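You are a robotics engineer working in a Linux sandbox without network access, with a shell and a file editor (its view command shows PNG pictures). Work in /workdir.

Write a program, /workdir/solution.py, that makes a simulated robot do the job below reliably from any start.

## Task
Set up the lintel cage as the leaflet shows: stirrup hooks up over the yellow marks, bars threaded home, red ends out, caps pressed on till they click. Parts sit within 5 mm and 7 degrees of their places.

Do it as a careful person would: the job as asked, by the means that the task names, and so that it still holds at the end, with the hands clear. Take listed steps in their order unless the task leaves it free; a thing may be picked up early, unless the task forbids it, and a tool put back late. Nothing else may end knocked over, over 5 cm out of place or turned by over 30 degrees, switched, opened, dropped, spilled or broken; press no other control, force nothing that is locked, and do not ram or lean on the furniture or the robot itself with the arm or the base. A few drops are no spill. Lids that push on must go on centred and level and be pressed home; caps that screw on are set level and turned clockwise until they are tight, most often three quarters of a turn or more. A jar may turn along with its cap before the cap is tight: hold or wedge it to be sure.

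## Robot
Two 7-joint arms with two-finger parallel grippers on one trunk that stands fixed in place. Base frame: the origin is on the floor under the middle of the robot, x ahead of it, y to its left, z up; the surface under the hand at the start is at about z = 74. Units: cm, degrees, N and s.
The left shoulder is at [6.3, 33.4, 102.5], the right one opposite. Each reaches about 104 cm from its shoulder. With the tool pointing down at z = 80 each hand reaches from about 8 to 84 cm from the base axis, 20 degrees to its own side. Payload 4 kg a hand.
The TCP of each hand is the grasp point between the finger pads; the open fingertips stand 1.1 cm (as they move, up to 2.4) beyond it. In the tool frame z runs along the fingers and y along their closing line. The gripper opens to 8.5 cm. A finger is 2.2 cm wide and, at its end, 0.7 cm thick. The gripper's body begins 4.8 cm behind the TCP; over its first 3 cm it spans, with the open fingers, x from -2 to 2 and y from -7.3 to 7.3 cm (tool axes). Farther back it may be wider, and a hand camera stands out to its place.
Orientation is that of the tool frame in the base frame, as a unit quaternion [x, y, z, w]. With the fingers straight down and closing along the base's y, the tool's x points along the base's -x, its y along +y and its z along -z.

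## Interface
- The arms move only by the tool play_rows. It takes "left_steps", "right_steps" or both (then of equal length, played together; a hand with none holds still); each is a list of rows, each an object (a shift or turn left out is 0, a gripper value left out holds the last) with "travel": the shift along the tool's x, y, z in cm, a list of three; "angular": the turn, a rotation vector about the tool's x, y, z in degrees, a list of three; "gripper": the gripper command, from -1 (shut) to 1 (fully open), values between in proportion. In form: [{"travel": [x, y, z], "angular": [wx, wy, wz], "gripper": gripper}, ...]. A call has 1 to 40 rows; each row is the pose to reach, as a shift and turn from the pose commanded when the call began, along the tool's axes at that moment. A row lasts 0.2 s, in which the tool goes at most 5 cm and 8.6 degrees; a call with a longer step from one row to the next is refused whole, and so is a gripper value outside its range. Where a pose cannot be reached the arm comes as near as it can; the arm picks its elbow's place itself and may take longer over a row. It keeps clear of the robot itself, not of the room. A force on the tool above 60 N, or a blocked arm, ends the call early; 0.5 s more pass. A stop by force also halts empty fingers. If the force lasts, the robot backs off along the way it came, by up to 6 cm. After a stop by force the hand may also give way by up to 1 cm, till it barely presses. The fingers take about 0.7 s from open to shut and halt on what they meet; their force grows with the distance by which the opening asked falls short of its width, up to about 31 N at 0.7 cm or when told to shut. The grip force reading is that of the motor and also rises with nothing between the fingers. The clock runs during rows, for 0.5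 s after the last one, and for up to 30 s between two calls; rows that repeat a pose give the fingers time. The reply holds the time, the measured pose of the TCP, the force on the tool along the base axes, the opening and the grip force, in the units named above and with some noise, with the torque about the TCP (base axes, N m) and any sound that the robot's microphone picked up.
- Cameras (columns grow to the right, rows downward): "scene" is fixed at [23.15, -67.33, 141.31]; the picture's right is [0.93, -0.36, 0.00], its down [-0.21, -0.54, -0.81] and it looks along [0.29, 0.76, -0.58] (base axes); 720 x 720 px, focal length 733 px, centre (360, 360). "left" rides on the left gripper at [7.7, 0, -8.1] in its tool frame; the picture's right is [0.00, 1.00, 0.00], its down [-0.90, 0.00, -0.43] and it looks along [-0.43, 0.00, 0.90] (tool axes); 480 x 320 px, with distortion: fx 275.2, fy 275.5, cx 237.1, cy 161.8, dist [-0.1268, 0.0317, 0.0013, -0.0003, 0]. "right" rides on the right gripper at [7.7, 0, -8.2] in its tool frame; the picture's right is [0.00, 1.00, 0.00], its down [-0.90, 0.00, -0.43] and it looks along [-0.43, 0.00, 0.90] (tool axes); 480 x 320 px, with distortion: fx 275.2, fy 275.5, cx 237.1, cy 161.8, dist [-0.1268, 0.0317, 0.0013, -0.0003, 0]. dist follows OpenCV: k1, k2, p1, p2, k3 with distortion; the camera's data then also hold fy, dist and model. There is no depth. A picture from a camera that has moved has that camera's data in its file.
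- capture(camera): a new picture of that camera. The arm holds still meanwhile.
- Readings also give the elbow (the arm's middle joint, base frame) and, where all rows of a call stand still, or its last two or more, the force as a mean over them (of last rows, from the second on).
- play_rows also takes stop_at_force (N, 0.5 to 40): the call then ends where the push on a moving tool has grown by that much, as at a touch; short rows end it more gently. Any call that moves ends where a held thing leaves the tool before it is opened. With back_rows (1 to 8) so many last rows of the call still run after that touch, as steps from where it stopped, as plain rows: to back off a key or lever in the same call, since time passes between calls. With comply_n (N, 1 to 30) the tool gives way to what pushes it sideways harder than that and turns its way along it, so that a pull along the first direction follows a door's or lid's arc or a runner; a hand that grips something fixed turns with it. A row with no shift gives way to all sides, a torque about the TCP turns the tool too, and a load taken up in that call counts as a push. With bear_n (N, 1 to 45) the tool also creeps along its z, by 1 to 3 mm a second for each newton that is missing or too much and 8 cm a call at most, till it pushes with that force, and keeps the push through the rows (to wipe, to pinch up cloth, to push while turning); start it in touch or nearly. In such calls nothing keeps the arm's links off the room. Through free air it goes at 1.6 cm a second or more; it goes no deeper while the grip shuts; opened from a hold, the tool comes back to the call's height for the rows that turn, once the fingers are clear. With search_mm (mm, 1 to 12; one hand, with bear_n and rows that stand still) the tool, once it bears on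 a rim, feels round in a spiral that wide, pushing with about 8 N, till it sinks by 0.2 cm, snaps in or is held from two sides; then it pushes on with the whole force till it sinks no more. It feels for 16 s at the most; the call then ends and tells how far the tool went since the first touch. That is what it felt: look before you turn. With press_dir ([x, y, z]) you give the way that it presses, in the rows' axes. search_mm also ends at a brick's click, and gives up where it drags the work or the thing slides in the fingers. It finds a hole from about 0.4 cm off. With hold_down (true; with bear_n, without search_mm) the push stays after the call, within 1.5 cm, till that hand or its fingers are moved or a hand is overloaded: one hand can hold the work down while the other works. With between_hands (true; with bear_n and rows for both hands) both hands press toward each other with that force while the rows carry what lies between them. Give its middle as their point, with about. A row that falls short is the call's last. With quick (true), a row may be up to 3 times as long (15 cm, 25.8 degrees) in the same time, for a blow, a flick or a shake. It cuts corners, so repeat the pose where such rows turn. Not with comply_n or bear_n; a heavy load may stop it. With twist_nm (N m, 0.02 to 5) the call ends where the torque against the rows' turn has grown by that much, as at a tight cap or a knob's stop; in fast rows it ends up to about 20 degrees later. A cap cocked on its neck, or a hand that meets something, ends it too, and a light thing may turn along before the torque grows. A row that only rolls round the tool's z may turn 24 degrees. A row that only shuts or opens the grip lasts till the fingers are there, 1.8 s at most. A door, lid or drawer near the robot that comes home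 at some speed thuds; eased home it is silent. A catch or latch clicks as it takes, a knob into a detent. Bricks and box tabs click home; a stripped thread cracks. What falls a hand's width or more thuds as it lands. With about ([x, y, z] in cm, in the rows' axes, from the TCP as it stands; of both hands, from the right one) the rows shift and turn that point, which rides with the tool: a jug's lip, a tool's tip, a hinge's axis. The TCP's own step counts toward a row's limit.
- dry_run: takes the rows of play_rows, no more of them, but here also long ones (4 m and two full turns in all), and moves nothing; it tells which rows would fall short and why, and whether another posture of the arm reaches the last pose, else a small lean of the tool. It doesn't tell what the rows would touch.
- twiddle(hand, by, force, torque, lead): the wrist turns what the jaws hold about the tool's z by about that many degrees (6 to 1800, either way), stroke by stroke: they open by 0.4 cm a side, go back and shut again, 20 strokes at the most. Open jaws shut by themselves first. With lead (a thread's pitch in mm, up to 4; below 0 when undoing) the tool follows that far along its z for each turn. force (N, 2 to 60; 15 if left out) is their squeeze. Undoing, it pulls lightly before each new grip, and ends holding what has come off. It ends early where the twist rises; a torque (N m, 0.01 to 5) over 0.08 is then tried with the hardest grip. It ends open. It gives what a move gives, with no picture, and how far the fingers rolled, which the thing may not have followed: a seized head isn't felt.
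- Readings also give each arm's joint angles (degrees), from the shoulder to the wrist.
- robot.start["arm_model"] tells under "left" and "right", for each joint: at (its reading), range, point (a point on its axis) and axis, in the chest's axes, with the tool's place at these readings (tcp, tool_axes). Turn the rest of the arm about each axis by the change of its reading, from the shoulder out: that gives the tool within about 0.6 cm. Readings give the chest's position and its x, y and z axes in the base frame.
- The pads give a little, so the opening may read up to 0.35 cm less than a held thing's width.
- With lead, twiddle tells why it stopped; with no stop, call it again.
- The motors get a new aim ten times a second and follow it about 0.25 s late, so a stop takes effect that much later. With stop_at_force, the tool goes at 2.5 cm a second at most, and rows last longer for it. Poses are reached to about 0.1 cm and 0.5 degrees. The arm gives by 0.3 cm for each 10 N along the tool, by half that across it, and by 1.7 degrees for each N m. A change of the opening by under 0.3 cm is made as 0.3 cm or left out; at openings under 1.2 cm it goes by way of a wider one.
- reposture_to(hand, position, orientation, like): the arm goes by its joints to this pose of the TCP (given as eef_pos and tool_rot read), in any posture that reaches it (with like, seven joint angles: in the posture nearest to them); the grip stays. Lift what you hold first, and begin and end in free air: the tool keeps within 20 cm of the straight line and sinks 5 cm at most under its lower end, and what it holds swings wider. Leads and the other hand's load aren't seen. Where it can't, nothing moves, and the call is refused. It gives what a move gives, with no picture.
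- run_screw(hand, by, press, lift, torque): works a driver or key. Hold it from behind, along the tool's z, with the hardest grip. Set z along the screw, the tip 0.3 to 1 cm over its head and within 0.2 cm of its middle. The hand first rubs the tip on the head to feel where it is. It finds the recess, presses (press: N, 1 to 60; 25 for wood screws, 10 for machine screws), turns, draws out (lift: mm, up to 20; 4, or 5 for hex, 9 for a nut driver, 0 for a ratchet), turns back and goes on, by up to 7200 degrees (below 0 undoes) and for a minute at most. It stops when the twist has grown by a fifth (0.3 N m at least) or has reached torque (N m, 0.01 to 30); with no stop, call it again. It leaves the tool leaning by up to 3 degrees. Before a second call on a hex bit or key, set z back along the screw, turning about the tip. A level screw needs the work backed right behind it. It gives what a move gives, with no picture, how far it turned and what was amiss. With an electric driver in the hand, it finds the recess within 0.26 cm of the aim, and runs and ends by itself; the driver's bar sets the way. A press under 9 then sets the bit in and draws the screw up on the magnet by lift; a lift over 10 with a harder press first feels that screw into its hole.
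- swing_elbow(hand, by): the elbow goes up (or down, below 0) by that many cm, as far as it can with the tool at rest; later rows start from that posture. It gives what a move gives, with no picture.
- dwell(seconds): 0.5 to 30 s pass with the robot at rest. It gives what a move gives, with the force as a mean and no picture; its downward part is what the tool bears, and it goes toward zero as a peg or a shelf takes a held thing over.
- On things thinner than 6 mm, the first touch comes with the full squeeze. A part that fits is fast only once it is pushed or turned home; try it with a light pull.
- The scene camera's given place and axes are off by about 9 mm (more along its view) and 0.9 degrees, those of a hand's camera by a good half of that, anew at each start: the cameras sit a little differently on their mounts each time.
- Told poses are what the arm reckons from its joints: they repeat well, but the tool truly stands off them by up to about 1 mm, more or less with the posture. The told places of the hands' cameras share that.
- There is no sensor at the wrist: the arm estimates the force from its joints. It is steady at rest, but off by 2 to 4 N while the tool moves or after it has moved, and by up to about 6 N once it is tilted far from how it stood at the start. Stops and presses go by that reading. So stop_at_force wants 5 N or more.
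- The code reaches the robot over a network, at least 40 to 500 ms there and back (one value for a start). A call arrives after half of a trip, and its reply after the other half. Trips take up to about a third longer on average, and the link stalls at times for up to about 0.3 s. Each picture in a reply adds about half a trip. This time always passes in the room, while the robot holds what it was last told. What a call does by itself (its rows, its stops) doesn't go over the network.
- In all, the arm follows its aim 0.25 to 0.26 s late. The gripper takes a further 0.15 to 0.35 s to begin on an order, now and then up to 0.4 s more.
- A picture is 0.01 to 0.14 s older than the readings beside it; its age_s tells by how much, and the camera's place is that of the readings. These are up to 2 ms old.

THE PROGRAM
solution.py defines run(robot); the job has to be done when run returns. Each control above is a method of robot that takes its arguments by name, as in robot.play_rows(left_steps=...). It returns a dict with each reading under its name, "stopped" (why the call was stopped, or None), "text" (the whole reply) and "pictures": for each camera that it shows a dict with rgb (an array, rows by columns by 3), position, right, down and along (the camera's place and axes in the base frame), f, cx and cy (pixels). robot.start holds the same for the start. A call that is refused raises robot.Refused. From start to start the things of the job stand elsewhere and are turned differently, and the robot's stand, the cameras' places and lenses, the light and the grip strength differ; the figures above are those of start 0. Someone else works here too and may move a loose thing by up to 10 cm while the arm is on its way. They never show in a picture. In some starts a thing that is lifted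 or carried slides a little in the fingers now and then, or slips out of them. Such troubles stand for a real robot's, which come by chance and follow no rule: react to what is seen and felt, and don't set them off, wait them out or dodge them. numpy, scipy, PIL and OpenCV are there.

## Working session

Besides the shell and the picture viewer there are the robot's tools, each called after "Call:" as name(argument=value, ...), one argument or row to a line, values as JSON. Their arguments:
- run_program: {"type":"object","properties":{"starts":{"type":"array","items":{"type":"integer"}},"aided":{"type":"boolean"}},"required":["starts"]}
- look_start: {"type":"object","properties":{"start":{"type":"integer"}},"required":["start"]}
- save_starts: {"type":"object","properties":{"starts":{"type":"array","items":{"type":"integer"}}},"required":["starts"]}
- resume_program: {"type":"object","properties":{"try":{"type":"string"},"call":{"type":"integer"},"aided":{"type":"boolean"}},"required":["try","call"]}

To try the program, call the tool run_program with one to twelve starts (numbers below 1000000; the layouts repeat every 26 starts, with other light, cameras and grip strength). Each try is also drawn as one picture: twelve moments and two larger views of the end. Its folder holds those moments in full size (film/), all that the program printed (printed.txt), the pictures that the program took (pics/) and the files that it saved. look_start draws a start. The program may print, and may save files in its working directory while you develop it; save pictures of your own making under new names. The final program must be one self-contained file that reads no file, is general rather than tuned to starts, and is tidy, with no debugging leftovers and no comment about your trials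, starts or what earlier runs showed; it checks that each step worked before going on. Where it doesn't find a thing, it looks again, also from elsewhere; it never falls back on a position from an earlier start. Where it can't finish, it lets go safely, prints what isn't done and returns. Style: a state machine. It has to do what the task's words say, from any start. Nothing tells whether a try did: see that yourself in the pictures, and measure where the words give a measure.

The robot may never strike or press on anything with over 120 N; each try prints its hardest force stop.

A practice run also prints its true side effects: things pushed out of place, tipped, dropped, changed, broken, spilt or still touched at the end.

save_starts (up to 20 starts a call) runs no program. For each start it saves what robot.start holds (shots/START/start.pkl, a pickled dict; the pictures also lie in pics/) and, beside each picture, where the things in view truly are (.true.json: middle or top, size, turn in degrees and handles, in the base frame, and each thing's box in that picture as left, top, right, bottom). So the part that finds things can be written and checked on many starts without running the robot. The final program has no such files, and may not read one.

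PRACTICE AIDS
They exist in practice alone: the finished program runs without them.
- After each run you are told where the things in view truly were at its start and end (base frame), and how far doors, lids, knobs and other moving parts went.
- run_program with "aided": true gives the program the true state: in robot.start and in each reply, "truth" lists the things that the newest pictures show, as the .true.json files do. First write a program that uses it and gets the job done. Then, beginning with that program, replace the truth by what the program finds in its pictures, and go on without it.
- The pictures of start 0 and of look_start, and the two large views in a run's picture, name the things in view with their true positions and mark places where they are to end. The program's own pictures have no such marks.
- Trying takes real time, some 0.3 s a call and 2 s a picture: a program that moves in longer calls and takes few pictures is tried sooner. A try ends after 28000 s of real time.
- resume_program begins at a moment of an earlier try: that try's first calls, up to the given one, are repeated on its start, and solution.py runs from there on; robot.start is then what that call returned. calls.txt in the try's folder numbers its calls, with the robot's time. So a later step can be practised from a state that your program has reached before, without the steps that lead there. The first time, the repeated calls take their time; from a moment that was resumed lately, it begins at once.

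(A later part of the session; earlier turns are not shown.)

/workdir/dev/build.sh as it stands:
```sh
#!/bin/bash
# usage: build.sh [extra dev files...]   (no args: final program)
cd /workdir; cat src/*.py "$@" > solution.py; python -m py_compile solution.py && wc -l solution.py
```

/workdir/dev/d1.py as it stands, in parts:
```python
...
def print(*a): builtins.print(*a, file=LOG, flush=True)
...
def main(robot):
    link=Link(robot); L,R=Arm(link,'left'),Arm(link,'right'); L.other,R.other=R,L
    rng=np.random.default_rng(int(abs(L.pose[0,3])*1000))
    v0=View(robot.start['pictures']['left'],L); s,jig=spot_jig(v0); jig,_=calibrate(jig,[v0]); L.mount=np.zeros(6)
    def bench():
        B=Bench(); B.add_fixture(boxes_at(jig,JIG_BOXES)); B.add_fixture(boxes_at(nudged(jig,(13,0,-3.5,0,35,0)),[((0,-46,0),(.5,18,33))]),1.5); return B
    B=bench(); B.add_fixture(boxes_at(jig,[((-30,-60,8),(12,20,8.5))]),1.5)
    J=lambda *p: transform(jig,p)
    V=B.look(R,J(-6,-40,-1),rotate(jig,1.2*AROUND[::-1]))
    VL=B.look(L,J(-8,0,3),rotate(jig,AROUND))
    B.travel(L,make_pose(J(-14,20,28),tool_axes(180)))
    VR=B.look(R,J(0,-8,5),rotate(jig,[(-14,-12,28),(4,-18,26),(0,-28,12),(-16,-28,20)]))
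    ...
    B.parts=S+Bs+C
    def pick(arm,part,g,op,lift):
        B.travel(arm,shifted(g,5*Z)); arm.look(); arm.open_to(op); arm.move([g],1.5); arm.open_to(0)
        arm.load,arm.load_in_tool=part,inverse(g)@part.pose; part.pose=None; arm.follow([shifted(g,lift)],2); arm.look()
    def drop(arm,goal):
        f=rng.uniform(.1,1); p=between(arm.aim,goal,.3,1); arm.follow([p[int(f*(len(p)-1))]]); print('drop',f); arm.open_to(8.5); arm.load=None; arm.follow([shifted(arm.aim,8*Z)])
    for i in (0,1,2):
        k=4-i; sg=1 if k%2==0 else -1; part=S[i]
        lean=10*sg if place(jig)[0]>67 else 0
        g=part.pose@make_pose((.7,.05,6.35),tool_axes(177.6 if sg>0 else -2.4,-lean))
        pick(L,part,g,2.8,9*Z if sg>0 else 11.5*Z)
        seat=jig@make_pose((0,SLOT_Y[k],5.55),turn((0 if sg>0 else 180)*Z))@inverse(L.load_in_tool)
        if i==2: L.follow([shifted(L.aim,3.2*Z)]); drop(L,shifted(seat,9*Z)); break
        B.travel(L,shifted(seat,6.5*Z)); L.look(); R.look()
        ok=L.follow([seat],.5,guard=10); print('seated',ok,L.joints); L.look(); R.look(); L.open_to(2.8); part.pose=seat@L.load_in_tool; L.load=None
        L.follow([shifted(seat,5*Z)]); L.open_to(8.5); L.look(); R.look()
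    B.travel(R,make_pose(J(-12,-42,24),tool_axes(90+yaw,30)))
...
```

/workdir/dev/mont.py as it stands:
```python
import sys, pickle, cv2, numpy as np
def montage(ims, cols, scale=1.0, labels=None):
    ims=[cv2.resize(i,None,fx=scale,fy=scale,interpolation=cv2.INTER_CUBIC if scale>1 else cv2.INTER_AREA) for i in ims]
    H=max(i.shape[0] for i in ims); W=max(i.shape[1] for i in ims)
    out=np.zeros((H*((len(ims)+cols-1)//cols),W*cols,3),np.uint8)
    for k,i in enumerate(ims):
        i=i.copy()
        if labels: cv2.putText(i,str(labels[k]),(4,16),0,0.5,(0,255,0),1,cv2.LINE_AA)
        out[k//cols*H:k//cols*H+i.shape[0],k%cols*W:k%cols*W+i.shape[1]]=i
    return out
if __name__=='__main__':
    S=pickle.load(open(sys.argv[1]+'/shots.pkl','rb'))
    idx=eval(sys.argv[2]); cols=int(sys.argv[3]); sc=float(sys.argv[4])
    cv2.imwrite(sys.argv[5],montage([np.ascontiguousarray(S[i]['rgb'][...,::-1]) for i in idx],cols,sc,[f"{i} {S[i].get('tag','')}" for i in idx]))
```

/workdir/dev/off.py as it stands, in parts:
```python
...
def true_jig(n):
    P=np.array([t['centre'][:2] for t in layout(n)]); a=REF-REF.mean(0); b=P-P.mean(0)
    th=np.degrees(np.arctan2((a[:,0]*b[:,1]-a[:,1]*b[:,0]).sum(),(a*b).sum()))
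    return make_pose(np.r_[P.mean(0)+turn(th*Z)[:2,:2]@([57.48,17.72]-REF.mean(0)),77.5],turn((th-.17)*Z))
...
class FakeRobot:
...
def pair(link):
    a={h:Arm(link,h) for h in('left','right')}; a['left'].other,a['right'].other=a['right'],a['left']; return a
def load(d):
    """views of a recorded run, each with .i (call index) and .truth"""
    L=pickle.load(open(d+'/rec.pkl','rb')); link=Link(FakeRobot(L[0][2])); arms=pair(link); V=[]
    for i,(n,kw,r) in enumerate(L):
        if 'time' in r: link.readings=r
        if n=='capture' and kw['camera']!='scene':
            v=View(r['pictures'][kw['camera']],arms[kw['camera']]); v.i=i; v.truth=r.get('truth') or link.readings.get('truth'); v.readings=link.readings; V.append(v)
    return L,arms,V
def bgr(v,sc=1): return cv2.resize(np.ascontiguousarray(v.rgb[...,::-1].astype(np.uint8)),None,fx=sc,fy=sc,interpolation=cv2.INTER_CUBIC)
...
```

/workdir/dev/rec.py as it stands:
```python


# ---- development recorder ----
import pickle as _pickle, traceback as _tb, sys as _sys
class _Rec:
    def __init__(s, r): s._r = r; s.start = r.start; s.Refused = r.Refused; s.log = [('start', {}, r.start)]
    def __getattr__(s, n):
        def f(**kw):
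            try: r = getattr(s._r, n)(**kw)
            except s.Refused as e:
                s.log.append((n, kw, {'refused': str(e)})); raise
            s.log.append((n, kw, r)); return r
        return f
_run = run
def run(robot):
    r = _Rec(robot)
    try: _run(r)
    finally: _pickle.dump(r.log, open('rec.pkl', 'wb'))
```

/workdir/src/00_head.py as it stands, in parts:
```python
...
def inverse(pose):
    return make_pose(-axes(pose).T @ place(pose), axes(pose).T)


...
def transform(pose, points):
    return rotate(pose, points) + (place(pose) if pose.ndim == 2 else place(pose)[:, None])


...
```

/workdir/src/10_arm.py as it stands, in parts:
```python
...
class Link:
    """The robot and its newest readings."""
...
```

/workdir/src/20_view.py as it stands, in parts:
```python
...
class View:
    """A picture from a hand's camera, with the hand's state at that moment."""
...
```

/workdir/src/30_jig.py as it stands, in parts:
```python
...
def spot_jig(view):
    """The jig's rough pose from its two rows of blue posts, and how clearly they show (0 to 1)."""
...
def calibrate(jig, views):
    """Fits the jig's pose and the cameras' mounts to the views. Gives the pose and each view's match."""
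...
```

```bash
cd /workdir && cat runs/011_start*/log.txt; cat > dev/calls.py <<'E'
exec(open('/workdir/dev/off.py').read())
L=pickle.load(open(sys.argv[1]+'/rec.pkl','rb')); a,b=(int(sys.argv[2]),int(sys.argv[3])) if len(sys.argv)>2 else (0,9999)
n0=int(sys.argv[1].rstrip('/').split('start')[1]); j=true_jig(n0)
for i,(n,kw,r) in enumerate(L):
    if not a<=i<b: continue
    h=kw.get('hand') or kw.get('camera') or ('left' if 'left_steps' in kw else 'right')
    if 'time' not in r: print(i,n,h,r.get('refused','')); continue
    st=kw.get(h+'_steps',[])
    print(i,r['time'],n[:6],h[0],len(st),'G' if 'stop_at_force' in kw else '',transform(inverse(j),r[h+'_eef_pos']),'w',r[h+'_width'],'F',np.round(r[h+'_wrist_force']),np.round(r[h+'_joint angles']).astype(int),(r.get('stopped') or '')[:50],r.get('heard',''))
E
python dev/calls.py runs/011_start2 | grep -v capture | head -60;  python dev/calls.py runs/011_start11 | grep -v capture | tail -12
```

```text
jig [71.5  16.63 77.55] [-0.02 -0.   -5.5 ] [1.   1.   0.99 0.99 0.99 1.   1.   1.  ] [ 0.08 -0.54 -0.02  0.18  0.76  0.4 ] [-0.54 -0.95 -0.29 -0.17  0.41  0.16] [-1, 1, -1, 1, -1]
seated True [ 3.  50.  -2.7 57.8  1.6 62.2  2.8]
Traceback (most recent call last):
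  File "solution.py", line 748, in run
    try: main(robot)
         ~~~~^^^^^^^
  File "solution.py", line 785, in main
    B.travel(L,shifted(seat,6.5*Z)); L.look(); R.look()
    ~~~~~~~~^^^^^^^^^^^^^^^^^^^^^^^
  File "solution.py", line 693, in travel
    raise Setback(f"out of the {arm.side} arm's reach")
<run_path>.Setback: out of the left arm's reach

jig [66.84 26.51 77.48] [0.01 0.01 1.19] [0.92 0.98 0.96 0.93 0.95 1.   0.99 1.   0.99] [ 0.    0.26  0.38 -0.61 -0.19  0.12] [ 0.   -0.17  0.35  0.3  -0.03  0.71] [-1, 1, -1, 1, -1]
seated True [-4.6 48.7 -0.1 59.6 -0.1 71.6  5.6]
seated True [ 5.9 46.7 10.6 64.2 -8.1 69.9  5.4]
drop 0.6544303102527436
drop 0.3550959001239995
drop 0.2795518368681235
done 227.7
0 0.0 start r 0  [-22.81 -35.5   34.26] w 8.51 F [0. 0. 0.] [ 17  21 -22  69   8  91 143]  
1 2.2 play_r r 6  [-19.66 -41.3   23.34] w 8.51 F [-0. -0. -0.] [  2  13 -18 102  -5  50 138]  
3 5.7 play_r r 12  [-11.19 -24.75  22.71] w 8.51 F [ 0.  1. -0.] [51 42 15 57 11 79 36]  
5 8.1 play_r r 6  [-11.82 -42.64  26.72] w 8.51 F [-0.  1.  0.] [ 11  16   6  96 -29  50  72]  
7 10.7 play_r r 6  [-12.37 -58.93  18.96] w 8.51 F [-1. -1.  0.] [-31  38   3 103 -67  75 119]  
9 16.5 repost l 0  [-12.29 -10.3   28.46] w 8.51 F [ 0. -1. -1.] [32 24  1 77 20 74 40]  
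10 17.6 play_r l 2  [-12.31 -10.39  21.75] w 8.51 F [ 0. -0.  1.] [32 26  1 86 21 64 36]  
12 19.8 play_r l 6  [-12.71   3.35  24.37] w 8.51 F [-2. -1.  0.] [-21  15 -12 102 -29  50  87]  
14 22.9 play_r l 10  [-2.07  0.3  24.08] w 8.51 F [-1. -1.  1.] [ 13  41  17  52 -11  88  -1]  
16 26.6 play_r l 12  [-12.17  11.18  21.83] w 8.51 F [-1. -2.  0.] [  5  20  28  99 -32  58 -40]  
18 28.1 play_r l 2  [-12.17  11.17  28.54] w 8.51 F [-1. -1. -1.] [  6  16  29  90 -28  68 -47]  
19 34.0 repost l 0  [-18.92  -2.57  28.48] w 8.51 F [ 1. -0. -0.] [  88   23   75  100    6   61 -146]  
20 35.5 play_r l 3  [-18.89  -2.53  21.36] w 8.51 F [-1. -0. -1.] [  83   28   71  108    1   49 -146]  
22 37.3 play_r l 3  [-18.87  -2.51  28.51] w 8.51 F [ 0.  0. -0.] [  88   23   76  100    5   61 -146]  
23 46.3 repost l 0  [-14.19  20.41  28.45] w 8.51 F [ 1. -0.  0.] [-16  24   1  74   0  82  16]  
24 47.2 play_r l 1  [-14.22  20.39  28.06] w 8.51 F [ 0. -1.  0.] [-16  24   1  75   0  82  16]  
25 51.2 play_r r 12  [ -9.12 -19.06  23.21] w 8.51 F [-1.  0.  1.] [ 15  32 -10  94 -63  34 134]  
27 54.6 play_r r 8  [  0.99 -22.37  20.72] w 8.51 F [-1.  0. -1.] [  9  54  -2  61 -62  68  85]  
29 60.3 play_r r 22  [ -0.43 -24.5   16.06] w 8.51 F [ 0.  0. -1.] [ 22  54  23  57 -62  76 -79]  
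31 63.4 play_r r 6  [-11.04 -26.13  22.41] w 8.51 F [-0. -0. -0.] [  48   28   37   93  -54   51 -106]  
33 66.2 play_r l 6  [-16.79  12.92  14.14] w 8.51 F [-1.  1. -1.] [-8 26 -1 99  0 55  9]  
35 68.2 play_r l 1  [-16.81  12.91  14.14] w 2.83 F [-1.  1. -0.] [-9 26 -1 99  0 55  9]  
36 69.7 play_r l 4  [-16.77  12.95   9.14] w 2.83 F [-0. -0. -0.] [ -9  30  -1 103   0  47   9]  
37 71.3 play_r l 1  [-16.77  12.96   9.16] w 0.6 F [-0. -0.  0.] [ -9  30  -1 103   0  47   9]  
38 73.0 play_r l 5  [-16.87  12.92  18.19] w 0.6 F [-0.  0. -1.] [-9 23 -1 95  0 62  9]  
40 75.2 play_r l 6  [ 0.82 11.15 18.34] w 0.6 F [ 0.  1. -1.] [-4 46  0 52  0 81  6]  
43 79.2 play_r l 13 G [ 0.78 11.19 11.85] w 0.6 F [ 1.  0. -1.] [-5 49  0 60  0 72  6]  
46 81.2 play_r l 1  [ 0.8 11.2 11.9] w 2.81 F [1. 0. 0.] [-5 49  0 60  0 72  6]  
47 82.2 play_r l 2  [ 0.82 11.19 16.94] w 2.81 F [-0.  1. -2.] [-4 47  0 54  0 79  6]  
48 84.1 play_r l 1  [ 0.81 11.18 16.9 ] w 8.51 F [-0.  1. -1.] [-4 47  0 54  0 79  6]  
51 86.3 play_r l 4  [ 0.76 11.21 28.49] w 8.51 F [ 1.  2. -1.] [ -4  46   0  34   0 100   6]  
52 95.3 repost l 0  [-16.82   7.99  28.49] w 8.51 F [ 0. -0. -0.] [  37   24   58   84  -20   84 -157]  
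53 97.1 play_r l 5  [-16.85   8.    14.1 ] w 8.51 F [ 0.  1. -0.] [  34   32   53  101  -29   62 -150]  
55 99.3 play_r l 1  [-16.85   8.    14.14] w 2.83 F [ 0.  1. -0.] [  34   32   53  101  -29   62 -150]  
56 100.9 play_r l 4  [-16.83   8.03   9.15] w 2.83 F [ 1. -0. -0.] [  31   36   50  104  -33   55 -146]  
57 102.4 play_r l 1  [-16.84   8.03   9.18] w 0.6 F [ 1. -1.  0.] [  31   36   50  105  -33   55 -146]  
58 104.4 play_r l 6  [-16.8    7.98  20.66] w 0.6 F [ 1. -0. -1.] [  36   28   56   94  -24   71 -154]  
60 110.7 play_r l 26  [-1.3   5.7  24.33] w 0.6 F [-1.  0. -1.] [ 6 42 13 51 -9 89 -2]  
61 112.0 play_r l 3  [-0.62  5.59 18.31] w 0.6 F [-0.  0.  0.] [ 6 44 11 57 -8 79  5]  
64 116.0 play_r l 13 G [-0.65  5.6  11.87] w 0.6 F [ 0. -1. -1.] [ 6 47 11 64 -8 70  5]  
67 118.1 play_r l 1  [-0.63  5.61 11.91] w 2.81 F [ 0. -1.  0.] [ 6 47 11 64 -8 70  5]  
68 119.3 play_r l 2  [-0.59  5.62 16.87] w 2.81 F [-0. -1. -1.] [ 6 44 11 59 -8 77  5]  
69 121.1 play_r l 1  [-0.66  5.58 16.87] w 8.51 F [-1. -2.  0.] [ 6 44 11 59 -8 77  5]  
72 123.9 play_r l 6  [-16.86   3.03  14.18] w 8.51 F [-0. -0.  0.] [13 26 12 99 -6 56  2]  
74 125.9 play_r l 1  [-16.81   3.04  14.15] w 2.83 F [-0. -0.  0.] [13 26 12 99 -6 56  2]  
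75 127.4 play_r l 4  [-16.82   2.99   9.16] w 2.83 F [-1.  0.  0.] [ 12  30  11 103  -7  48   3]  
76 128.9 play_r l 1  [-16.82   2.99   9.13] w 0.6 F [-1.  0.  0.] [ 12  30  11 103  -7  48   3]  
77 130.6 play_r l 5  [-16.82   3.04  18.2 ] w 0.6 F [-1.  0. -1.] [13 23 11 95 -5 62  1]  
79 131.9 play_r l 1  [-16.79   3.06  21.4 ] w 0.6 F [ 0.  0. -2.] [13 21 12 92 -4 68  0]  
80 133.4 play_r l 4  [-5.32  1.17 21.07] w 0.6 F [ 0.  0. -0.] [11 36 11 66 -6 78  0]  
81 135.1 play_r l 1  [-5.35  1.15 21.06] w 8.51 F [-0.  0.  0.] [11 36 11 66 -6 78  0]  
82 136.4 play_r l 3  [-5.41  1.14 29.11] w 8.51 F [ 0. -0. -1.] [11 35 11 54 -6 91 -1]  
83 138.4 play_r r 6  [-12.19 -41.72  23.95] w 8.51 F [-1. -0. -1.] [ 22  32  33  82 -47  81 -69]  
84 141.5 play_r l 12  [-11.85 -10.59  19.71] w 8.51 F [-1. -1. -1.] [32 28  1 87 22 61 34]  
86 144.0 play_r l 6  [-12.29   3.22  22.23] w 8.51 F [ 0. -0.  1.] [-23  17 -15 104 -28  46  87]  
88 146.3 play_r l 6  [-1.25  1.82 21.7 ] w 8.51 F [ 0. -0.  0.] [  0  45   5  50 -16  89  30]  
90 149.7 play_r l 12  [-13.27  11.71  18.91] w 8.51 F [-2. -1. -0.] [-15  17  11 114 -50  43   9]  
92 151.7 play_r l 3  [-13.25  11.6   28.57] w 8.51 F [-1. -1.  1.] [-12  10  14 103 -38  56  -8]  
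93 160.4 repost l 0  [-17.1    0.22  28.53] w 8.51 F [-0. -1. -0.] [-32  21 -59  90  23  72 149]  
94 161.9 play_r l 3  [-17.09   0.21  20.24] w 8.51 F [-0.  0.  0.] [-29  25 -55 100  28  59 143]  
35 57.4 play_r l 6  [ 0.71 11.12 18.46] w 0.59 F [-1.  0. -2.] [ 3 48 -3 51  2 72  3]  
38 60.8 play_r l 13 G [ 0.72 11.14 11.95] w 0.59 F [-1.  0. -0.] [ 3 50 -3 58  2 62  3]  
41 62.1 play_r l 1  [ 0.71 11.14 11.98] w 2.81 F [-1.  0.  1.] [ 3 50 -3 58  2 62  3]  
42 63.2 play_r l 2  [ 0.69 11.16 16.98] w 2.81 F [ 1. -1. -1.] [ 3 48 -3 53  2 70  3]  
43 65.0 play_r l 1  [ 0.7  11.15 16.96] w 8.46 F [ 1. -1. -1.] [ 3 48 -3 53  2 69  3]  
46 66.6 play_r l 4  [ 0.66 11.19 28.47] w 8.46 F [-0.  1. -0.] [ 4 48 -2 32  1 90  3]  
47 75.0 repost l 0  [-16.84   8.04  28.55] w 8.46 F [1. 0. 0.] [-28  30 -60  80  30  75 156]  
48 76.7 play_r l 5  [-16.8    7.97  14.14] w 8.46 F [ 2. -0.  1.] [-25  37 -53  97  39  54 147]  
50 78.3 play_r l 1  [-16.83   7.99  14.18] w 2.85 F [ 1. -1.  0.] [-25  37 -53  97  39  54 147]  
51 79.7 play_r l 4  [-16.85   7.95   9.16] w 2.85 F [ 0. -2.  1.] [-23  41 -49 101  44  47 143]  
52 81.1 play_r l 1  [-16.86   7.95   9.15] w 0.59 F [ 0. -1.  1.] [-23  41 -49 101  44  47 143]  
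53 83.0 play_r l 6  [-16.9    8.    20.72] w 0.59 F [ 0. -2. -1.] [-28  33 -57  90  34  63 152]  
```

```bash
cd /workdir && sed -i 's/lean=10\*sg if/lean=10 if/' dev/d1.py && dev/build.sh dev/d1.py dev/rec.py
```

```text
816 solution.py
```

Call:
run_program(
  starts=[11,5,7,9,13,17,18,21,24],
  aided=true,
)

```text
start 11: the program ran to its end; ended at 203 s after 130 calls; force stops 0; side effects: none; picture: runs/012_start11/film.png
truly, at the start (base frame, cm): lintel stirrup middle [55.3, 31.2, 80.3], turned -96.0 degrees; lintel stirrup middle [54.8, 26.2, 80.3], turned -96.0 degrees; lintel stirrup middle [54.3, 21.2, 80.3], turned -96.0 degrees; lintel stirrup middle [53.8, 16.2, 80.3], turned -96.0 degrees; lintel stirrup middle [53.4, 11.3, 80.3], turned -96.0 degrees; red-ended bar middle [46.7, -17.1, 76.1], turned 174.0 degrees; red-ended bar middle [50.5, -17.5, 76.1], turned -6.0 degrees; red-ended bar middle [54.4, -17.9, 76.1], turned -6.0 degrees; red-ended bar middle [58.6, -18.3, 76.1], turned 174.0 degrees; mushroom cap middle [77.1, -13.0, 76.4], turned 170.0 degrees; mushroom cap middle [76.4, -20.8, 76.4], turned 170.0 degrees; mushroom cap middle [75.6, -28.5, 76.4], turned 170.0 degrees; mushroom cap middle [74.8, -36.3, 76.4], turned 170.0 degrees
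truly, at the end (base frame, cm): lintel stirrup middle [72.6, 27.4, 83.0], turned -96.0 degrees; lintel stirrup middle [71.9, 22.1, 83.0], turned 85.0 degrees; lintel stirrup middle [66.0, 12.5, 80.1], turned 53.0 degrees; lintel stirrup middle [53.8, 16.2, 80.3], turned -96.0 degrees; lintel stirrup middle [53.4, 11.3, 80.3], turned -96.0 degrees; red-ended bar middle [69.5, -21.8, 74.5], turned -3.0 degrees; red-ended bar middle [50.5, -17.5, 76.1], turned -6.0 degrees; red-ended bar middle [54.4, -17.9, 76.1], turned -6.0 degrees; red-ended bar middle [58.5, -18.3, 76.1], turned 174.0 degrees; mushroom cap middle [77.1, -13.0, 76.4], turned 170.0 degrees; mushroom cap middle [76.3, -19.8, 76.4], turned 173.0 degrees; mushroom cap middle [72.0, -28.0, 75.9], turned 67.0 degrees; mushroom cap middle [74.8, -36.3, 76.4], turned 170.0 degrees

start 5: the program ran to its end; ended at 232 s after 138 calls; force stops 0; side effects: none; picture: runs/012_start5/film.png
truly, at the start (base frame, cm): lintel stirrup middle [49.0, 33.2, 80.3], turned -94.0 degrees; lintel stirrup middle [48.6, 28.2, 80.3], turned -94.0 degrees; lintel stirrup middle [48.2, 23.2, 80.3], turned -94.0 degrees; lintel stirrup middle [47.9, 18.2, 80.3], turned -94.0 degrees; lintel stirrup middle [47.5, 13.2, 80.3], turned -94.0 degrees; red-ended bar middle [41.5, -15.3, 76.1], turned 176.0 degrees; red-ended bar middle [45.3, -15.6, 76.1], turned -4.0 degrees; red-ended bar middle [49.3, -15.9, 76.1], turned -4.0 degrees; red-ended bar middle [53.4, -16.2, 76.1], turned 176.0 degrees; mushroom cap middle [71.8, -10.5, 76.4], turned 172.0 degrees; mushroom cap middle [71.2, -18.3, 76.4], turned 172.0 degrees; mushroom cap middle [70.7, -26.0, 76.4], turned 172.0 degrees; mushroom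 cap middle [70.1, -33.8, 76.4], turned 172.0 degrees
truly, at the end (base frame, cm): lintel stirrup middle [66.3, 30.1, 83.0], turned -94.0 degrees; lintel stirrup middle [65.8, 24.6, 83.0], turned 86.0 degrees; lintel stirrup middle [61.9, 16.0, 78.0], turned -12.0 degrees; lintel stirrup middle [47.9, 18.2, 80.3], turned -94.0 degrees; lintel stirrup middle [47.5, 13.2, 80.3], turned -94.0 degrees; red-ended bar middle [50.6, -18.8, 76.1], turned -4.0 degrees; red-ended bar middle [45.3, -15.6, 76.1], turned -4.0 degrees; red-ended bar middle [49.3, -15.9, 76.1], turned -4.0 degrees; red-ended bar middle [53.4, -16.2, 76.1], turned 176.0 degrees; mushroom cap middle [71.8, -10.5, 76.4], turned 172.0 degrees; mushroom cap middle [71.2, -18.3, 76.4], turned 172.0 degrees; mushroom cap middle [70.7, -26.0, 76.4], turned 172.0 degrees; mushroom cap middle [66.4, -3.9, 75.6], turned -106.0 degrees; short ribbed bar middle [52.9, -75.2, 76.1], turned -94.0 degrees

start 7: the program ran to its end; ended at 213 s after 143 calls; force stops 0; side effects: none; picture: runs/012_start7/film.png
truly, at the start (base frame, cm): lintel stirrup middle [40.2, 44.3, 80.3], turned -86.0 degrees; lintel stirrup middle [40.5, 39.3, 80.3], turned -86.0 degrees; lintel stirrup middle [40.8, 34.3, 80.3], turned -86.0 degrees; lintel stirrup middle [41.2, 29.3, 80.3], turned -86.0 degrees; lintel stirrup middle [41.5, 24.3, 80.3], turned -86.0 degrees; red-ended bar middle [39.5, -4.8, 76.1], turned -176.0 degrees; red-ended bar middle [43.3, -4.5, 76.1], turned 4.0 degrees; red-ended bar middle [47.3, -4.3, 76.1], turned 4.0 degrees; red-ended bar middle [51.4, -4.0, 76.1], turned -176.0 degrees; mushroom cap middle [68.9, 4.2, 76.4], turned 180.0 degrees; mushroom cap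 middle [69.4, -3.6, 76.4], turned 180.0 degrees; mushroom cap middle [69.9, -11.4, 76.4], turned 180.0 degrees; mushroom cap middle [70.4, -19.2, 76.4], turned 180.0 degrees
truly, at the end (base frame, cm): lintel stirrup middle [57.9, 43.6, 83.0], turned -86.0 degrees; lintel stirrup middle [58.1, 38.1, 83.0], turned 94.0 degrees; lintel stirrup middle [43.1, 31.0, 79.7], turned -87.0 degrees; lintel stirrup middle [41.2, 29.2, 80.3], turned -86.0 degrees; lintel stirrup middle [41.5, 24.3, 80.3], turned -86.0 degrees; red-ended bar middle [39.5, -4.8, 76.1], turned -176.0 degrees; red-ended bar middle [43.3, -4.5, 76.1], turned 4.0 degrees; red-ended bar middle [47.3, -4.3, 76.1], turned 4.0 degrees; red-ended bar middle [66.9, -5.8, 74.5], turned 5.0 degrees; mushroom cap middle [61.6, 9.6, 75.6], turned -87.0 degrees; mushroom cap middle [69.4, -3.6, 76.4], turned 180.0 degrees; mushroom cap middle [69.9, -11.4, 76.4], turned 180.0 degrees; mushroom cap middle [70.4, -19.2, 76.4], turned 180.0 degrees

start 9: the program ran to its end; ended at 244 s after 146 calls; force stops 0; side effects: none; picture: runs/012_start9/film.png
truly, at the start (base frame, cm): lintel stirrup middle [46.5, 38.4, 80.3], turned -94.0 degrees; lintel stirrup middle [46.2, 33.4, 80.3], turned -94.0 degrees; lintel stirrup middle [45.8, 28.4, 80.3], turned -94.0 degrees; lintel stirrup middle [45.5, 23.4, 80.3], turned -94.0 degrees; lintel stirrup middle [45.1, 18.4, 80.3], turned -94.0 degrees; red-ended bar middle [39.2, -10.1, 76.1], turned 176.0 degrees; red-ended bar middle [43.0, -10.4, 76.1], turned -4.0 degrees; red-ended bar middle [47.0, -10.7, 76.1], turned -4.0 degrees; red-ended bar middle [51.1, -11.0, 76.1], turned 176.0 degrees; mushroom cap middle [69.5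, -5.2, 76.4], turned 172.0 degrees; mushroom cap middle [69.0, -13.0, 76.4], turned 172.0 degrees; mushroom cap middle [68.4, -20.8, 76.4], turned 172.0 degrees; mushroom cap middle [67.9, -28.5, 76.4], turned 172.0 degrees
truly, at the end (base frame, cm): lintel stirrup middle [63.8, 35.1, 83.0], turned -94.0 degrees; lintel stirrup middle [63.5, 29.9, 83.0], turned 86.0 degrees; lintel stirrup middle [53.0, 22.1, 81.8], turned -59.0 degrees; lintel stirrup middle [45.5, 23.7, 80.3], turned -94.0 degrees; lintel stirrup middle [45.1, 18.4, 80.3], turned -94.0 degrees; red-ended bar middle [39.2, -10.1, 76.1], turned 176.0 degrees; red-ended bar middle [43.0, -10.4, 76.1], turned -4.0 degrees; red-ended bar middle [49.4, -13.9, 76.1], turned -4.0 degrees; red-ended bar middle [51.1, -11.0, 76.1], turned 176.0 degrees; mushroom cap middle [62.1, 2.9, 75.6], turned -63.0 degrees; mushroom cap middle [69.0, -13.0, 76.4], turned 172.0 degrees; mushroom cap middle [68.4, -20.8, 76.4], turned 172.0 degrees; mushroom cap middle [67.9, -28.5, 76.4], turned 172.0 degrees

start 13: the program ran to its end; ended at 283 s after 143 calls; force stops 0; side effects: none; picture: runs/012_start13/film.png
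truly, at the start (base frame, cm): lintel stirrup middle [54.8, 30.1, 80.3], turned -96.0 degrees; lintel stirrup middle [54.2, 25.1, 80.3], turned -96.0 degrees; lintel stirrup middle [53.7, 20.2, 80.3], turned -96.0 degrees; lintel stirrup middle [53.1, 15.2, 80.3], turned -96.0 degrees; lintel stirrup middle [52.6, 10.2, 80.3], turned -96.0 degrees; red-ended bar middle [45.5, -18.1, 76.1], turned 174.0 degrees; red-ended bar middle [49.3, -18.5, 76.1], turned -6.0 degrees; red-ended bar middle [53.3, -18.9, 76.1], turned -6.0 degrees; red-ended bar middle [57.4, -19.4, 76.1], turned 174.0 degrees; mushroom cap middle [76.0, -14.3, 76.4], turned 170.0 degrees; mushroom cap middle [75.2, -22.1, 76.4], turned 170.0 degrees; mushroom cap middle [74.3, -29.9, 76.4], turned 170.0 degrees; mushroom cap middle [73.4, -37.6, 76.4], turned 170.0 degrees
truly, at the end (base frame, cm): lintel stirrup middle [72.0, 26.4, 83.0], turned -97.0 degrees; lintel stirrup middle [71.3, 20.9, 83.0], turned 85.0 degrees; lintel stirrup middle [71.5, 8.7, 80.1], turned -84.0 degrees; lintel stirrup middle [53.1, 15.2, 80.3], turned -96.0 degrees; lintel stirrup middle [52.6, 10.2, 80.3], turned -96.0 degrees; red-ended bar middle [45.5, -18.1, 76.1], turned 174.0 degrees; red-ended bar middle [49.3, -18.5, 76.1], turned -6.0 degrees; red-ended bar middle [56.1, -22.1, 76.7], turned -6.0 degrees; red-ended bar middle [57.4, -19.4, 76.1], turned 174.0 degrees; mushroom cap middle [69.8, -8.4, 75.6], turned -101.0 degrees; mushroom cap middle [75.2, -22.1, 76.4], turned 170.0 degrees; mushroom cap middle [74.3, -29.9, 76.4], turned 170.0 degrees; mushroom cap middle [73.4, -37.6, 76.4], turned 170.0 degrees; short ribbed bar middle [54.8, -78.4, 76.1], turned -96.0 degrees

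start 17: the program ran to its end; ended at 226 s after 147 calls; force stops 0; side effects: none; picture: runs/012_start17/film.png
truly, at the start (base frame, cm): lintel stirrup middle [40.6, 38.4, 80.3], turned -83.0 degrees; lintel stirrup middle [41.1, 33.4, 80.3], turned -83.0 degrees; lintel stirrup middle [41.7, 28.5, 80.3], turned -83.0 degrees; lintel stirrup middle [42.3, 23.5, 80.3], turned -83.0 degrees; lintel stirrup middle [42.9, 18.5, 80.3], turned -83.0 degrees; red-ended bar middle [42.4, -10.6, 76.1], turned -173.0 degrees; red-ended bar middle [46.2, -10.2, 76.1], turned 7.0 degrees; red-ended bar middle [50.2, -9.7, 76.1], turned 7.0 degrees; red-ended bar middle [54.3, -9.2, 76.1], turned -173.0 degrees; mushroom cap middle [71.3, -0.1, 76.4], turned -177.0 degrees; mushroom cap middle [72.2, -7.9, 76.4], turned -177.0 degrees; mushroom cap middle [73.1, -15.6, 76.4], turned -177.0 degrees; mushroom cap middle [74.0, -23.4, 76.4], turned -177.0 degrees
truly, at the end (base frame, cm): lintel stirrup middle [58.2, 38.6, 83.0], turned -83.0 degrees; lintel stirrup middle [58.7, 33.0, 83.0], turned 97.0 degrees; lintel stirrup middle [75.8, 21.6, 74.5], turned 79.0 degrees; lintel stirrup middle [42.3, 23.5, 80.3], turned -83.0 degrees; lintel stirrup middle [42.9, 18.5, 80.3], turned -83.0 degrees; red-ended bar middle [42.4, -10.6, 76.1], turned -173.0 degrees; red-ended bar middle [46.2, -10.2, 76.1], turned 7.0 degrees; red-ended bar middle [50.2, -9.7, 76.1], turned 7.0 degrees; red-ended bar middle [56.9, -11.9, 74.5], turned -173.0 degrees; mushroom cap middle [66.6, 4.9, 75.6], turned -94.0 degrees; mushroom cap middle [72.2, -7.9, 76.4], turned -177.0 degrees; mushroom cap middle [73.1, -15.6, 76.4], turned -177.0 degrees; mushroom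 cap middle [74.0, -23.4, 76.4], turned -177.0 degrees

start 18: the program ran to its end; ended at 208 s after 135 calls; force stops 0; side effects: none; picture: runs/012_start18/film.png
truly, at the start (base frame, cm): lintel stirrup middle [51.4, 30.1, 80.3], turned -96.0 degrees; lintel stirrup middle [50.9, 25.2, 80.3], turned -96.0 degrees; lintel stirrup middle [50.3, 20.2, 80.3], turned -96.0 degrees; lintel stirrup middle [49.8, 15.2, 80.3], turned -96.0 degrees; lintel stirrup middle [49.3, 10.2, 80.3], turned -96.0 degrees; red-ended bar middle [42.4, -18.1, 76.1], turned 174.0 degrees; red-ended bar middle [46.2, -18.5, 76.1], turned -6.0 degrees; red-ended bar middle [50.2, -18.9, 76.1], turned -6.0 degrees; red-ended bar middle [54.3, -19.3, 76.1], turned 174.0 degrees; mushroom cap middle [72.9, -14.2, 76.4], turned 170.0 degrees; mushroom cap middle [72.1, -21.9, 76.4], turned 170.0 degrees; mushroom cap middle [71.3, -29.7, 76.4], turned 170.0 degrees; mushroom cap middle [70.5, -37.5, 76.4], turned 170.0 degrees; short ribbed bar middle [52.1, -78.3, 76.1], turned -96.0 degrees; short ribbed bar middle [51.7, -82.5, 76.1], turned -96.0 degrees
truly, at the end (base frame, cm): lintel stirrup middle [68.7, 26.3, 83.0], turned -96.0 degrees; lintel stirrup middle [68.0, 21.0, 83.0], turned 85.0 degrees; lintel stirrup middle [65.2, 9.2, 80.6], turned 168.0 degrees; lintel stirrup middle [49.8, 15.2, 80.3], turned -96.0 degrees; lintel stirrup middle [49.3, 10.2, 80.3], turned -96.0 degrees; red-ended bar middle [69.5, -23.4, 74.5], turned -5.0 degrees; red-ended bar middle [46.2, -18.5, 76.1], turned -6.0 degrees; red-ended bar middle [50.2, -18.9, 76.1], turned -6.0 degrees; red-ended bar middle [54.3, -19.3, 76.1], turned 174.0 degrees; mushroom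 cap middle [66.1, -8.7, 75.6], turned -102.0 degrees; mushroom cap middle [72.1, -21.9, 76.4], turned 170.0 degrees; mushroom cap middle [71.3, -29.7, 76.4], turned 170.0 degrees; mushroom cap middle [70.5, -37.5, 76.4], turned 170.0 degrees

start 21: the program ran to its end; ended at 217 s after 147 calls; force stops 0; side effects: none; picture: runs/012_start21/film.png
truly, at the start (base frame, cm): lintel stirrup middle [40.4, 40.8, 80.3], turned -88.0 degrees; lintel stirrup middle [40.6, 35.8, 80.3], turned -88.0 degrees; lintel stirrup middle [40.8, 30.8, 80.3], turned -88.0 degrees; lintel stirrup middle [41.0, 25.8, 80.3], turned -88.0 degrees; lintel stirrup middle [41.2, 20.8, 80.3], turned -88.0 degrees; red-ended bar middle [38.6, -8.2, 76.1], turned -178.0 degrees; red-ended bar middle [42.4, -8.0, 76.1], turned 2.0 degrees; red-ended bar middle [46.4, -7.9, 76.1], turned 2.0 degrees; red-ended bar middle [50.6, -7.7, 76.1], turned -178.0 degrees; mushroom cap middle [68.2, 0.1, 76.4], turned 178.0 degrees; mushroom cap middle [68.5, -7.7, 76.4], turned 178.0 degrees; mushroom cap middle [68.8, -15.4, 76.4], turned 178.0 degrees; mushroom cap middle [69.2, -23.2, 76.4], turned 178.0 degrees
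truly, at the end (base frame, cm): lintel stirrup middle [58.0, 39.6, 83.0], turned -87.0 degrees; lintel stirrup middle [58.2, 34.3, 83.0], turned 92.0 degrees; lintel stirrup middle [45.8, 31.7, 78.5], turned 111.0 degrees; lintel stirrup middle [41.0, 25.8, 80.3], turned -88.0 degrees; lintel stirrup middle [41.2, 20.8, 80.3], turned -88.0 degrees; red-ended bar middle [38.6, -8.2, 76.1], turned -178.0 degrees; red-ended bar middle [42.4, -8.0, 76.1], turned 2.0 degrees; red-ended bar middle [52.9, -10.4, 74.5], turned 3.0 degrees; red-ended bar middle [50.6, -7.7, 76.1], turned -178.0 degrees; mushroom cap middle [68.2, 0.1, 76.4], turned 178.0 degrees; mushroom cap middle [68.5, -7.7, 76.4], turned 178.0 degrees; mushroom cap middle [69.0, -15.3, 76.4], turned -175.0 degrees; mushroom cap middle [80.4, -29.6, 75.6], turned 102.0 degrees

start 24: the program ran to its end; ended at 201 s after 138 calls; force stops 0; side effects: none; picture: runs/012_start24/film.png
truly, at the start (base frame, cm): lintel stirrup middle [48.9, 31.9, 80.3], turned -90.0 degrees; lintel stirrup middle [48.9, 26.9, 80.3], turned -90.0 degrees; lintel stirrup middle [48.9, 21.9, 80.3], turned -90.0 degrees; lintel stirrup middle [48.9, 16.9, 80.3], turned -90.0 degrees; lintel stirrup middle [48.9, 11.9, 80.3], turned -90.0 degrees; red-ended bar middle [45.1, -17.0, 76.1], turned -180.0 degrees; red-ended bar middle [48.9, -16.9, 76.1], turned 0.0 degrees; red-ended bar middle [52.9, -16.9, 76.1], turned 0.0 degrees; red-ended bar middle [57.1, -16.9, 76.1], turned -180.0 degrees; mushroom cap middle [75.0, -9.8, 76.4], turned 176.0 degrees; mushroom cap middle [75.0, -17.6, 76.4], turned 176.0 degrees; mushroom cap middle [75.1, -25.4, 76.4], turned 176.0 degrees; mushroom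 cap middle [75.1, -33.2, 76.4], turned 176.0 degrees
truly, at the end (base frame, cm): lintel stirrup middle [66.4, 30.0, 83.0], turned -90.0 degrees; lintel stirrup middle [66.3, 24.5, 83.0], turned 90.0 degrees; lintel stirrup middle [54.0, 19.0, 79.2], turned -92.0 degrees; lintel stirrup middle [48.9, 16.9, 80.3], turned -90.0 degrees; lintel stirrup middle [48.9, 11.9, 80.3], turned -90.0 degrees; red-ended bar middle [45.1, -17.0, 76.1], turned -180.0 degrees; red-ended bar middle [48.9, -16.9, 76.1], turned 0.0 degrees; red-ended bar middle [52.9, -16.9, 76.1], turned 0.0 degrees; red-ended bar middle [61.4, -19.8, 74.5], turned -180.0 degrees; mushroom cap middle [75.2, -9.8, 76.4], turned -180.0 degrees; mushroom cap middle [75.0, -17.6, 76.4], turned 176.0 degrees; mushroom cap middle [70.3, -0.7, 75.5], turned -145.0 degrees; mushroom cap middle [75.1, -33.2, 76.4], turned 176.0 degrees
```

```bash
cd /workdir; grep -h jig runs/012_*/log.txt | cut -c1-200; python dev/ana.py runs/012_* | grep -v "NEW PLACE" | grep -v thud | cut -c1-150; cat > dev/t8.py <<'E'
exec(open('dev/off.py').read())
L,A,V=load('runs/012_start9'); print(len(V),[(k,v.arm.side[0]) for k,v in enumerate(V)])
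cv2.imwrite('v/a.png',montage([bgr(v) for v in V[:24]],4,.85,list(range(24))))
E
python dev/t8.py
```

```text
jig [71.53 16.67 77.53] [-0.02 -0.01 -5.27] [1.   1.   1.   1.   0.99 1.   1.   1.  ] [ 0.   -0.48  0.01  0.27  0.93  0.25] [-0.7  -0.96 -0.24 -0.2   0.55 -0.07] [-1, 1, -1, 1, -1]
jig [70.79 15.51 77.4 ] [ 0.04  0.01 -6.26] [0.98 0.99 0.98 0.85 0.99 0.89 0.95 1.   0.93] [-0.04  0.21 -0.94 -0.03 -0.34  0.13] [-0.37 -0.31  0.09 -0.02  0.03  0.04] [-1, 1, -1, 1, -1]
jig [59.53 27.72 77.31] [-0.02  0.01  7.11] [1.   1.   0.99 0.93 0.98 0.97 0.93 1.   0.99] [-0.56 -0.16  0.89  0.02  0.1   0.1 ] [-0.53 -0.49 -0.4   0.22 -0.12 -0.25] [-1, 1, -1, 1, -1]
jig [67.49 15.5  77.55] [-0.02 -0.   -5.7 ] [1.   0.97 0.99 1.   0.97 0.99 1.   1.   0.99] [-0.01 -0.65 -0.69 -0.23  0.88 -0.44] [-1.05  0.2   0.95 -0.2   0.25 -0.07] [-1, 1, -1, 1, -1]
jig [58.39 28.66 77.44] [-0.03  0.03  2.24] [1.   0.99 0.99 1.   1.   1.   0.99 1.   0.99] [ 0.44  0.03  0.5  -0.44 -0.16  0.42] [ 0.36 -0.39 -0.77 -0.13  0.32  0.43] [-1, 1, -1, 1, -1]
jig [66.39 19.08 77.47] [-0.02  0.02  0.28] [0.99 1.   0.98 0.94 0.99 1.   1.   1.   1.  ] [-0.41 -0.31  0.09 -0.18  0.3  -0.4 ] [ 0.21 -0.77  0.3  -0.1  -0.1  -0.52] [-1, 1, -1, 1, -1]
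jig [65.37 19.06 77.55] [-0.01  0.04 -4.31] [0.99 0.99 1.   1.   0.99 1.   1.   1.   1.  ] [-0.22 -0.09 -0.05  0.1  -0.43  0.76] [-0.48 -0.31 -0.3  -0.05 -0.04  0.21] [-1, 1, -1, 1, -1]
jig [58.51 32.53 77.56] [-0.02  0.    3.56] [0.97 0.95 0.92 0.94 0.9  0.98 0.97 0.99 1.  ] [ 0.43  0.24 -0.63  0.6  -0.2  -0.43] [-0.18 -0.09  0.03  0.11  0.65  0.37] [-1, 1, -1, 1, -1]
jig [63.04 24.27 77.47] [-0.01  0.02 -3.98] [0.99 0.98 0.96 0.99 0.97 0.98 1.   1.   0.99] [-0.21  0.03  0.66 -0.71 -0.02 -0.34] [ 0.08 -0.15  1.21 -0.58  0.21 -0.02] [-1, 1, -1, 1, -1]
== runs/012_start11
== runs/012_start13
== runs/012_start17
== runs/012_start18
== runs/012_start21
== runs/012_start24
== runs/012_start5
== runs/012_start7
== runs/012_start9
50 [(0, 'r'), (1, 'r'), (2, 'r'), (3, 'r'), (4, 'l'), (5, 'l'), (6, 'l'), (7, 'l'), (8, 'l'), (9, 'r'), (10, 'r'), (11, 'r'), (12, 'r'), (13, 'l'), (14, 'l'), (15, 'l'), (16, 'r'), (17, 'l'), (18, 'r'), (19, 'l'), (20, 'r'), (21, 'l'), (22, 'l'), (23, 'l'), (24, 'r'), (25, 'l'), (26, 'r'), (27, 'l'), (28, 'r'), (29, 'l'), (30, 'l'), (31, 'l'), (32, 'l'), (33, 'l'), (34, 'l'), (35, 'l'), (36, 'l'), (37, 'r'), (38, 'r'), (39, 'r'), (40, 'l'), (41, 'r'), (42, 'r'), (43, 'r'), (44, 'l'), (45, 'r'), (46, 'r'), (47, 'r'), (48, 'r'), (49, 'r')]
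```

View /workdir/v/a.png

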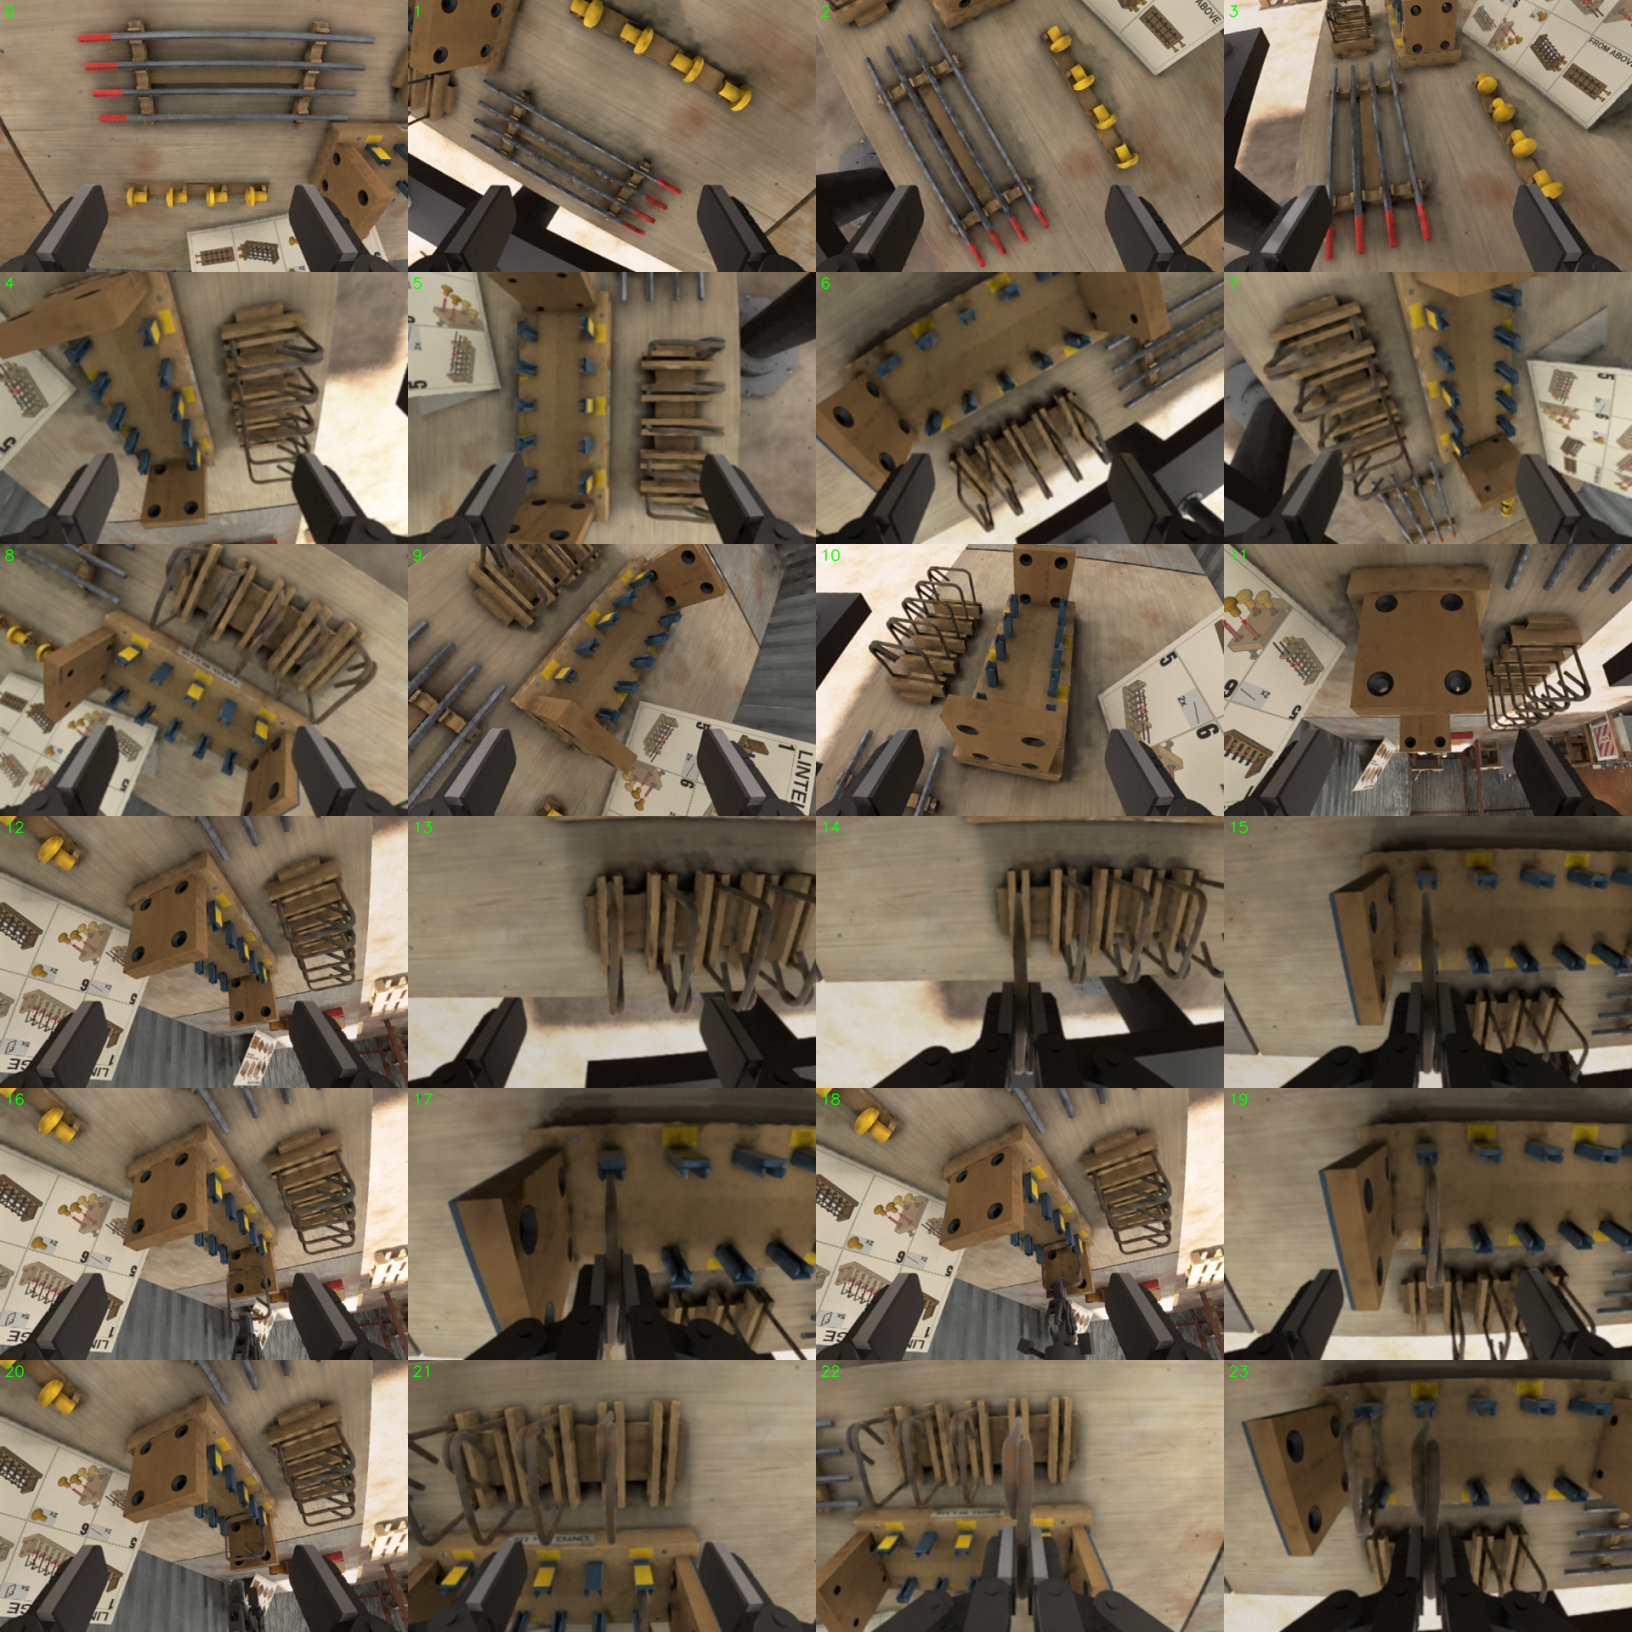

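```bash
cd /workdir && cat >> dev/off.py <<'E'
def d1(d):
    """a d1.py data run: calibrated views in groups"""
    L,A,V=load(d); side=''.join(v.arm.side[0] for v in V)
    a=side.index('l'); b=side.index('r',a); c=side.index('l',b)
    f=d+'/cal.pkl'
    if not os.path.exists(f):
        v0=View(L[0][2]['pictures']['left'],pair(Link(FakeRobot(L[0][2])))['left']); jig,_=calibrate(spot_jig(v0)[1],[v0])
        jig,m=calibrate(jig,V[a:c]); pickle.dump((jig,A['left'].mount,A['right'].mount),open(f,'wb'))
    jig,A['left'].mount,A['right'].mount=pickle.load(open(f,'rb'))
    e=side.index('r',c+18)
    return dict(L=L,A=A,V=V,jig=jig,zone=V[:a],left=V[a:b],right=V[b:c],s0=V[c:c+8],s1=V[c+8:c+16],s2=V[c+16:c+18],drop=V[c+18:e-1],obs=V[e-1],bar=V[e:e+4],cap=V[e+4:e+8],zone2=V[e+8:],n=int(d.split('start')[1]))
D1=sorted(glob.glob('/workdir/runs/012_*'))+['/workdir/runs/011_start2']
E
cat > dev/t8.py <<'E'
exec(open('dev/off.py').read())
ims=[];lab=[]
for d in D1:
    g=d1(d); ims+=[bgr(g['drop'][0]),bgr(g['drop'][-2])]; lab+=[g['n']]*2
    print(g['n'],[len(g[k]) for k in ('zone','left','right','drop','zone2')])
cv2.imwrite('v/a.png',montage(ims,4,.9,lab))
E
python dev/t8.py
```

```text
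11 [4, 4, 4, 5, 4]
13 [5, 5, 4, 5, 4]
17 [4, 5, 4, 5, 4]
18 [5, 5, 4, 5, 5]
21 [5, 5, 4, 5, 5]
24 [5, 5, 4, 5, 4]
5 [5, 5, 4, 5, 5]
7 [5, 5, 4, 5, 5]
9 [4, 5, 4, 5, 5]
2 [4, 5, 4, 5, 4]
```

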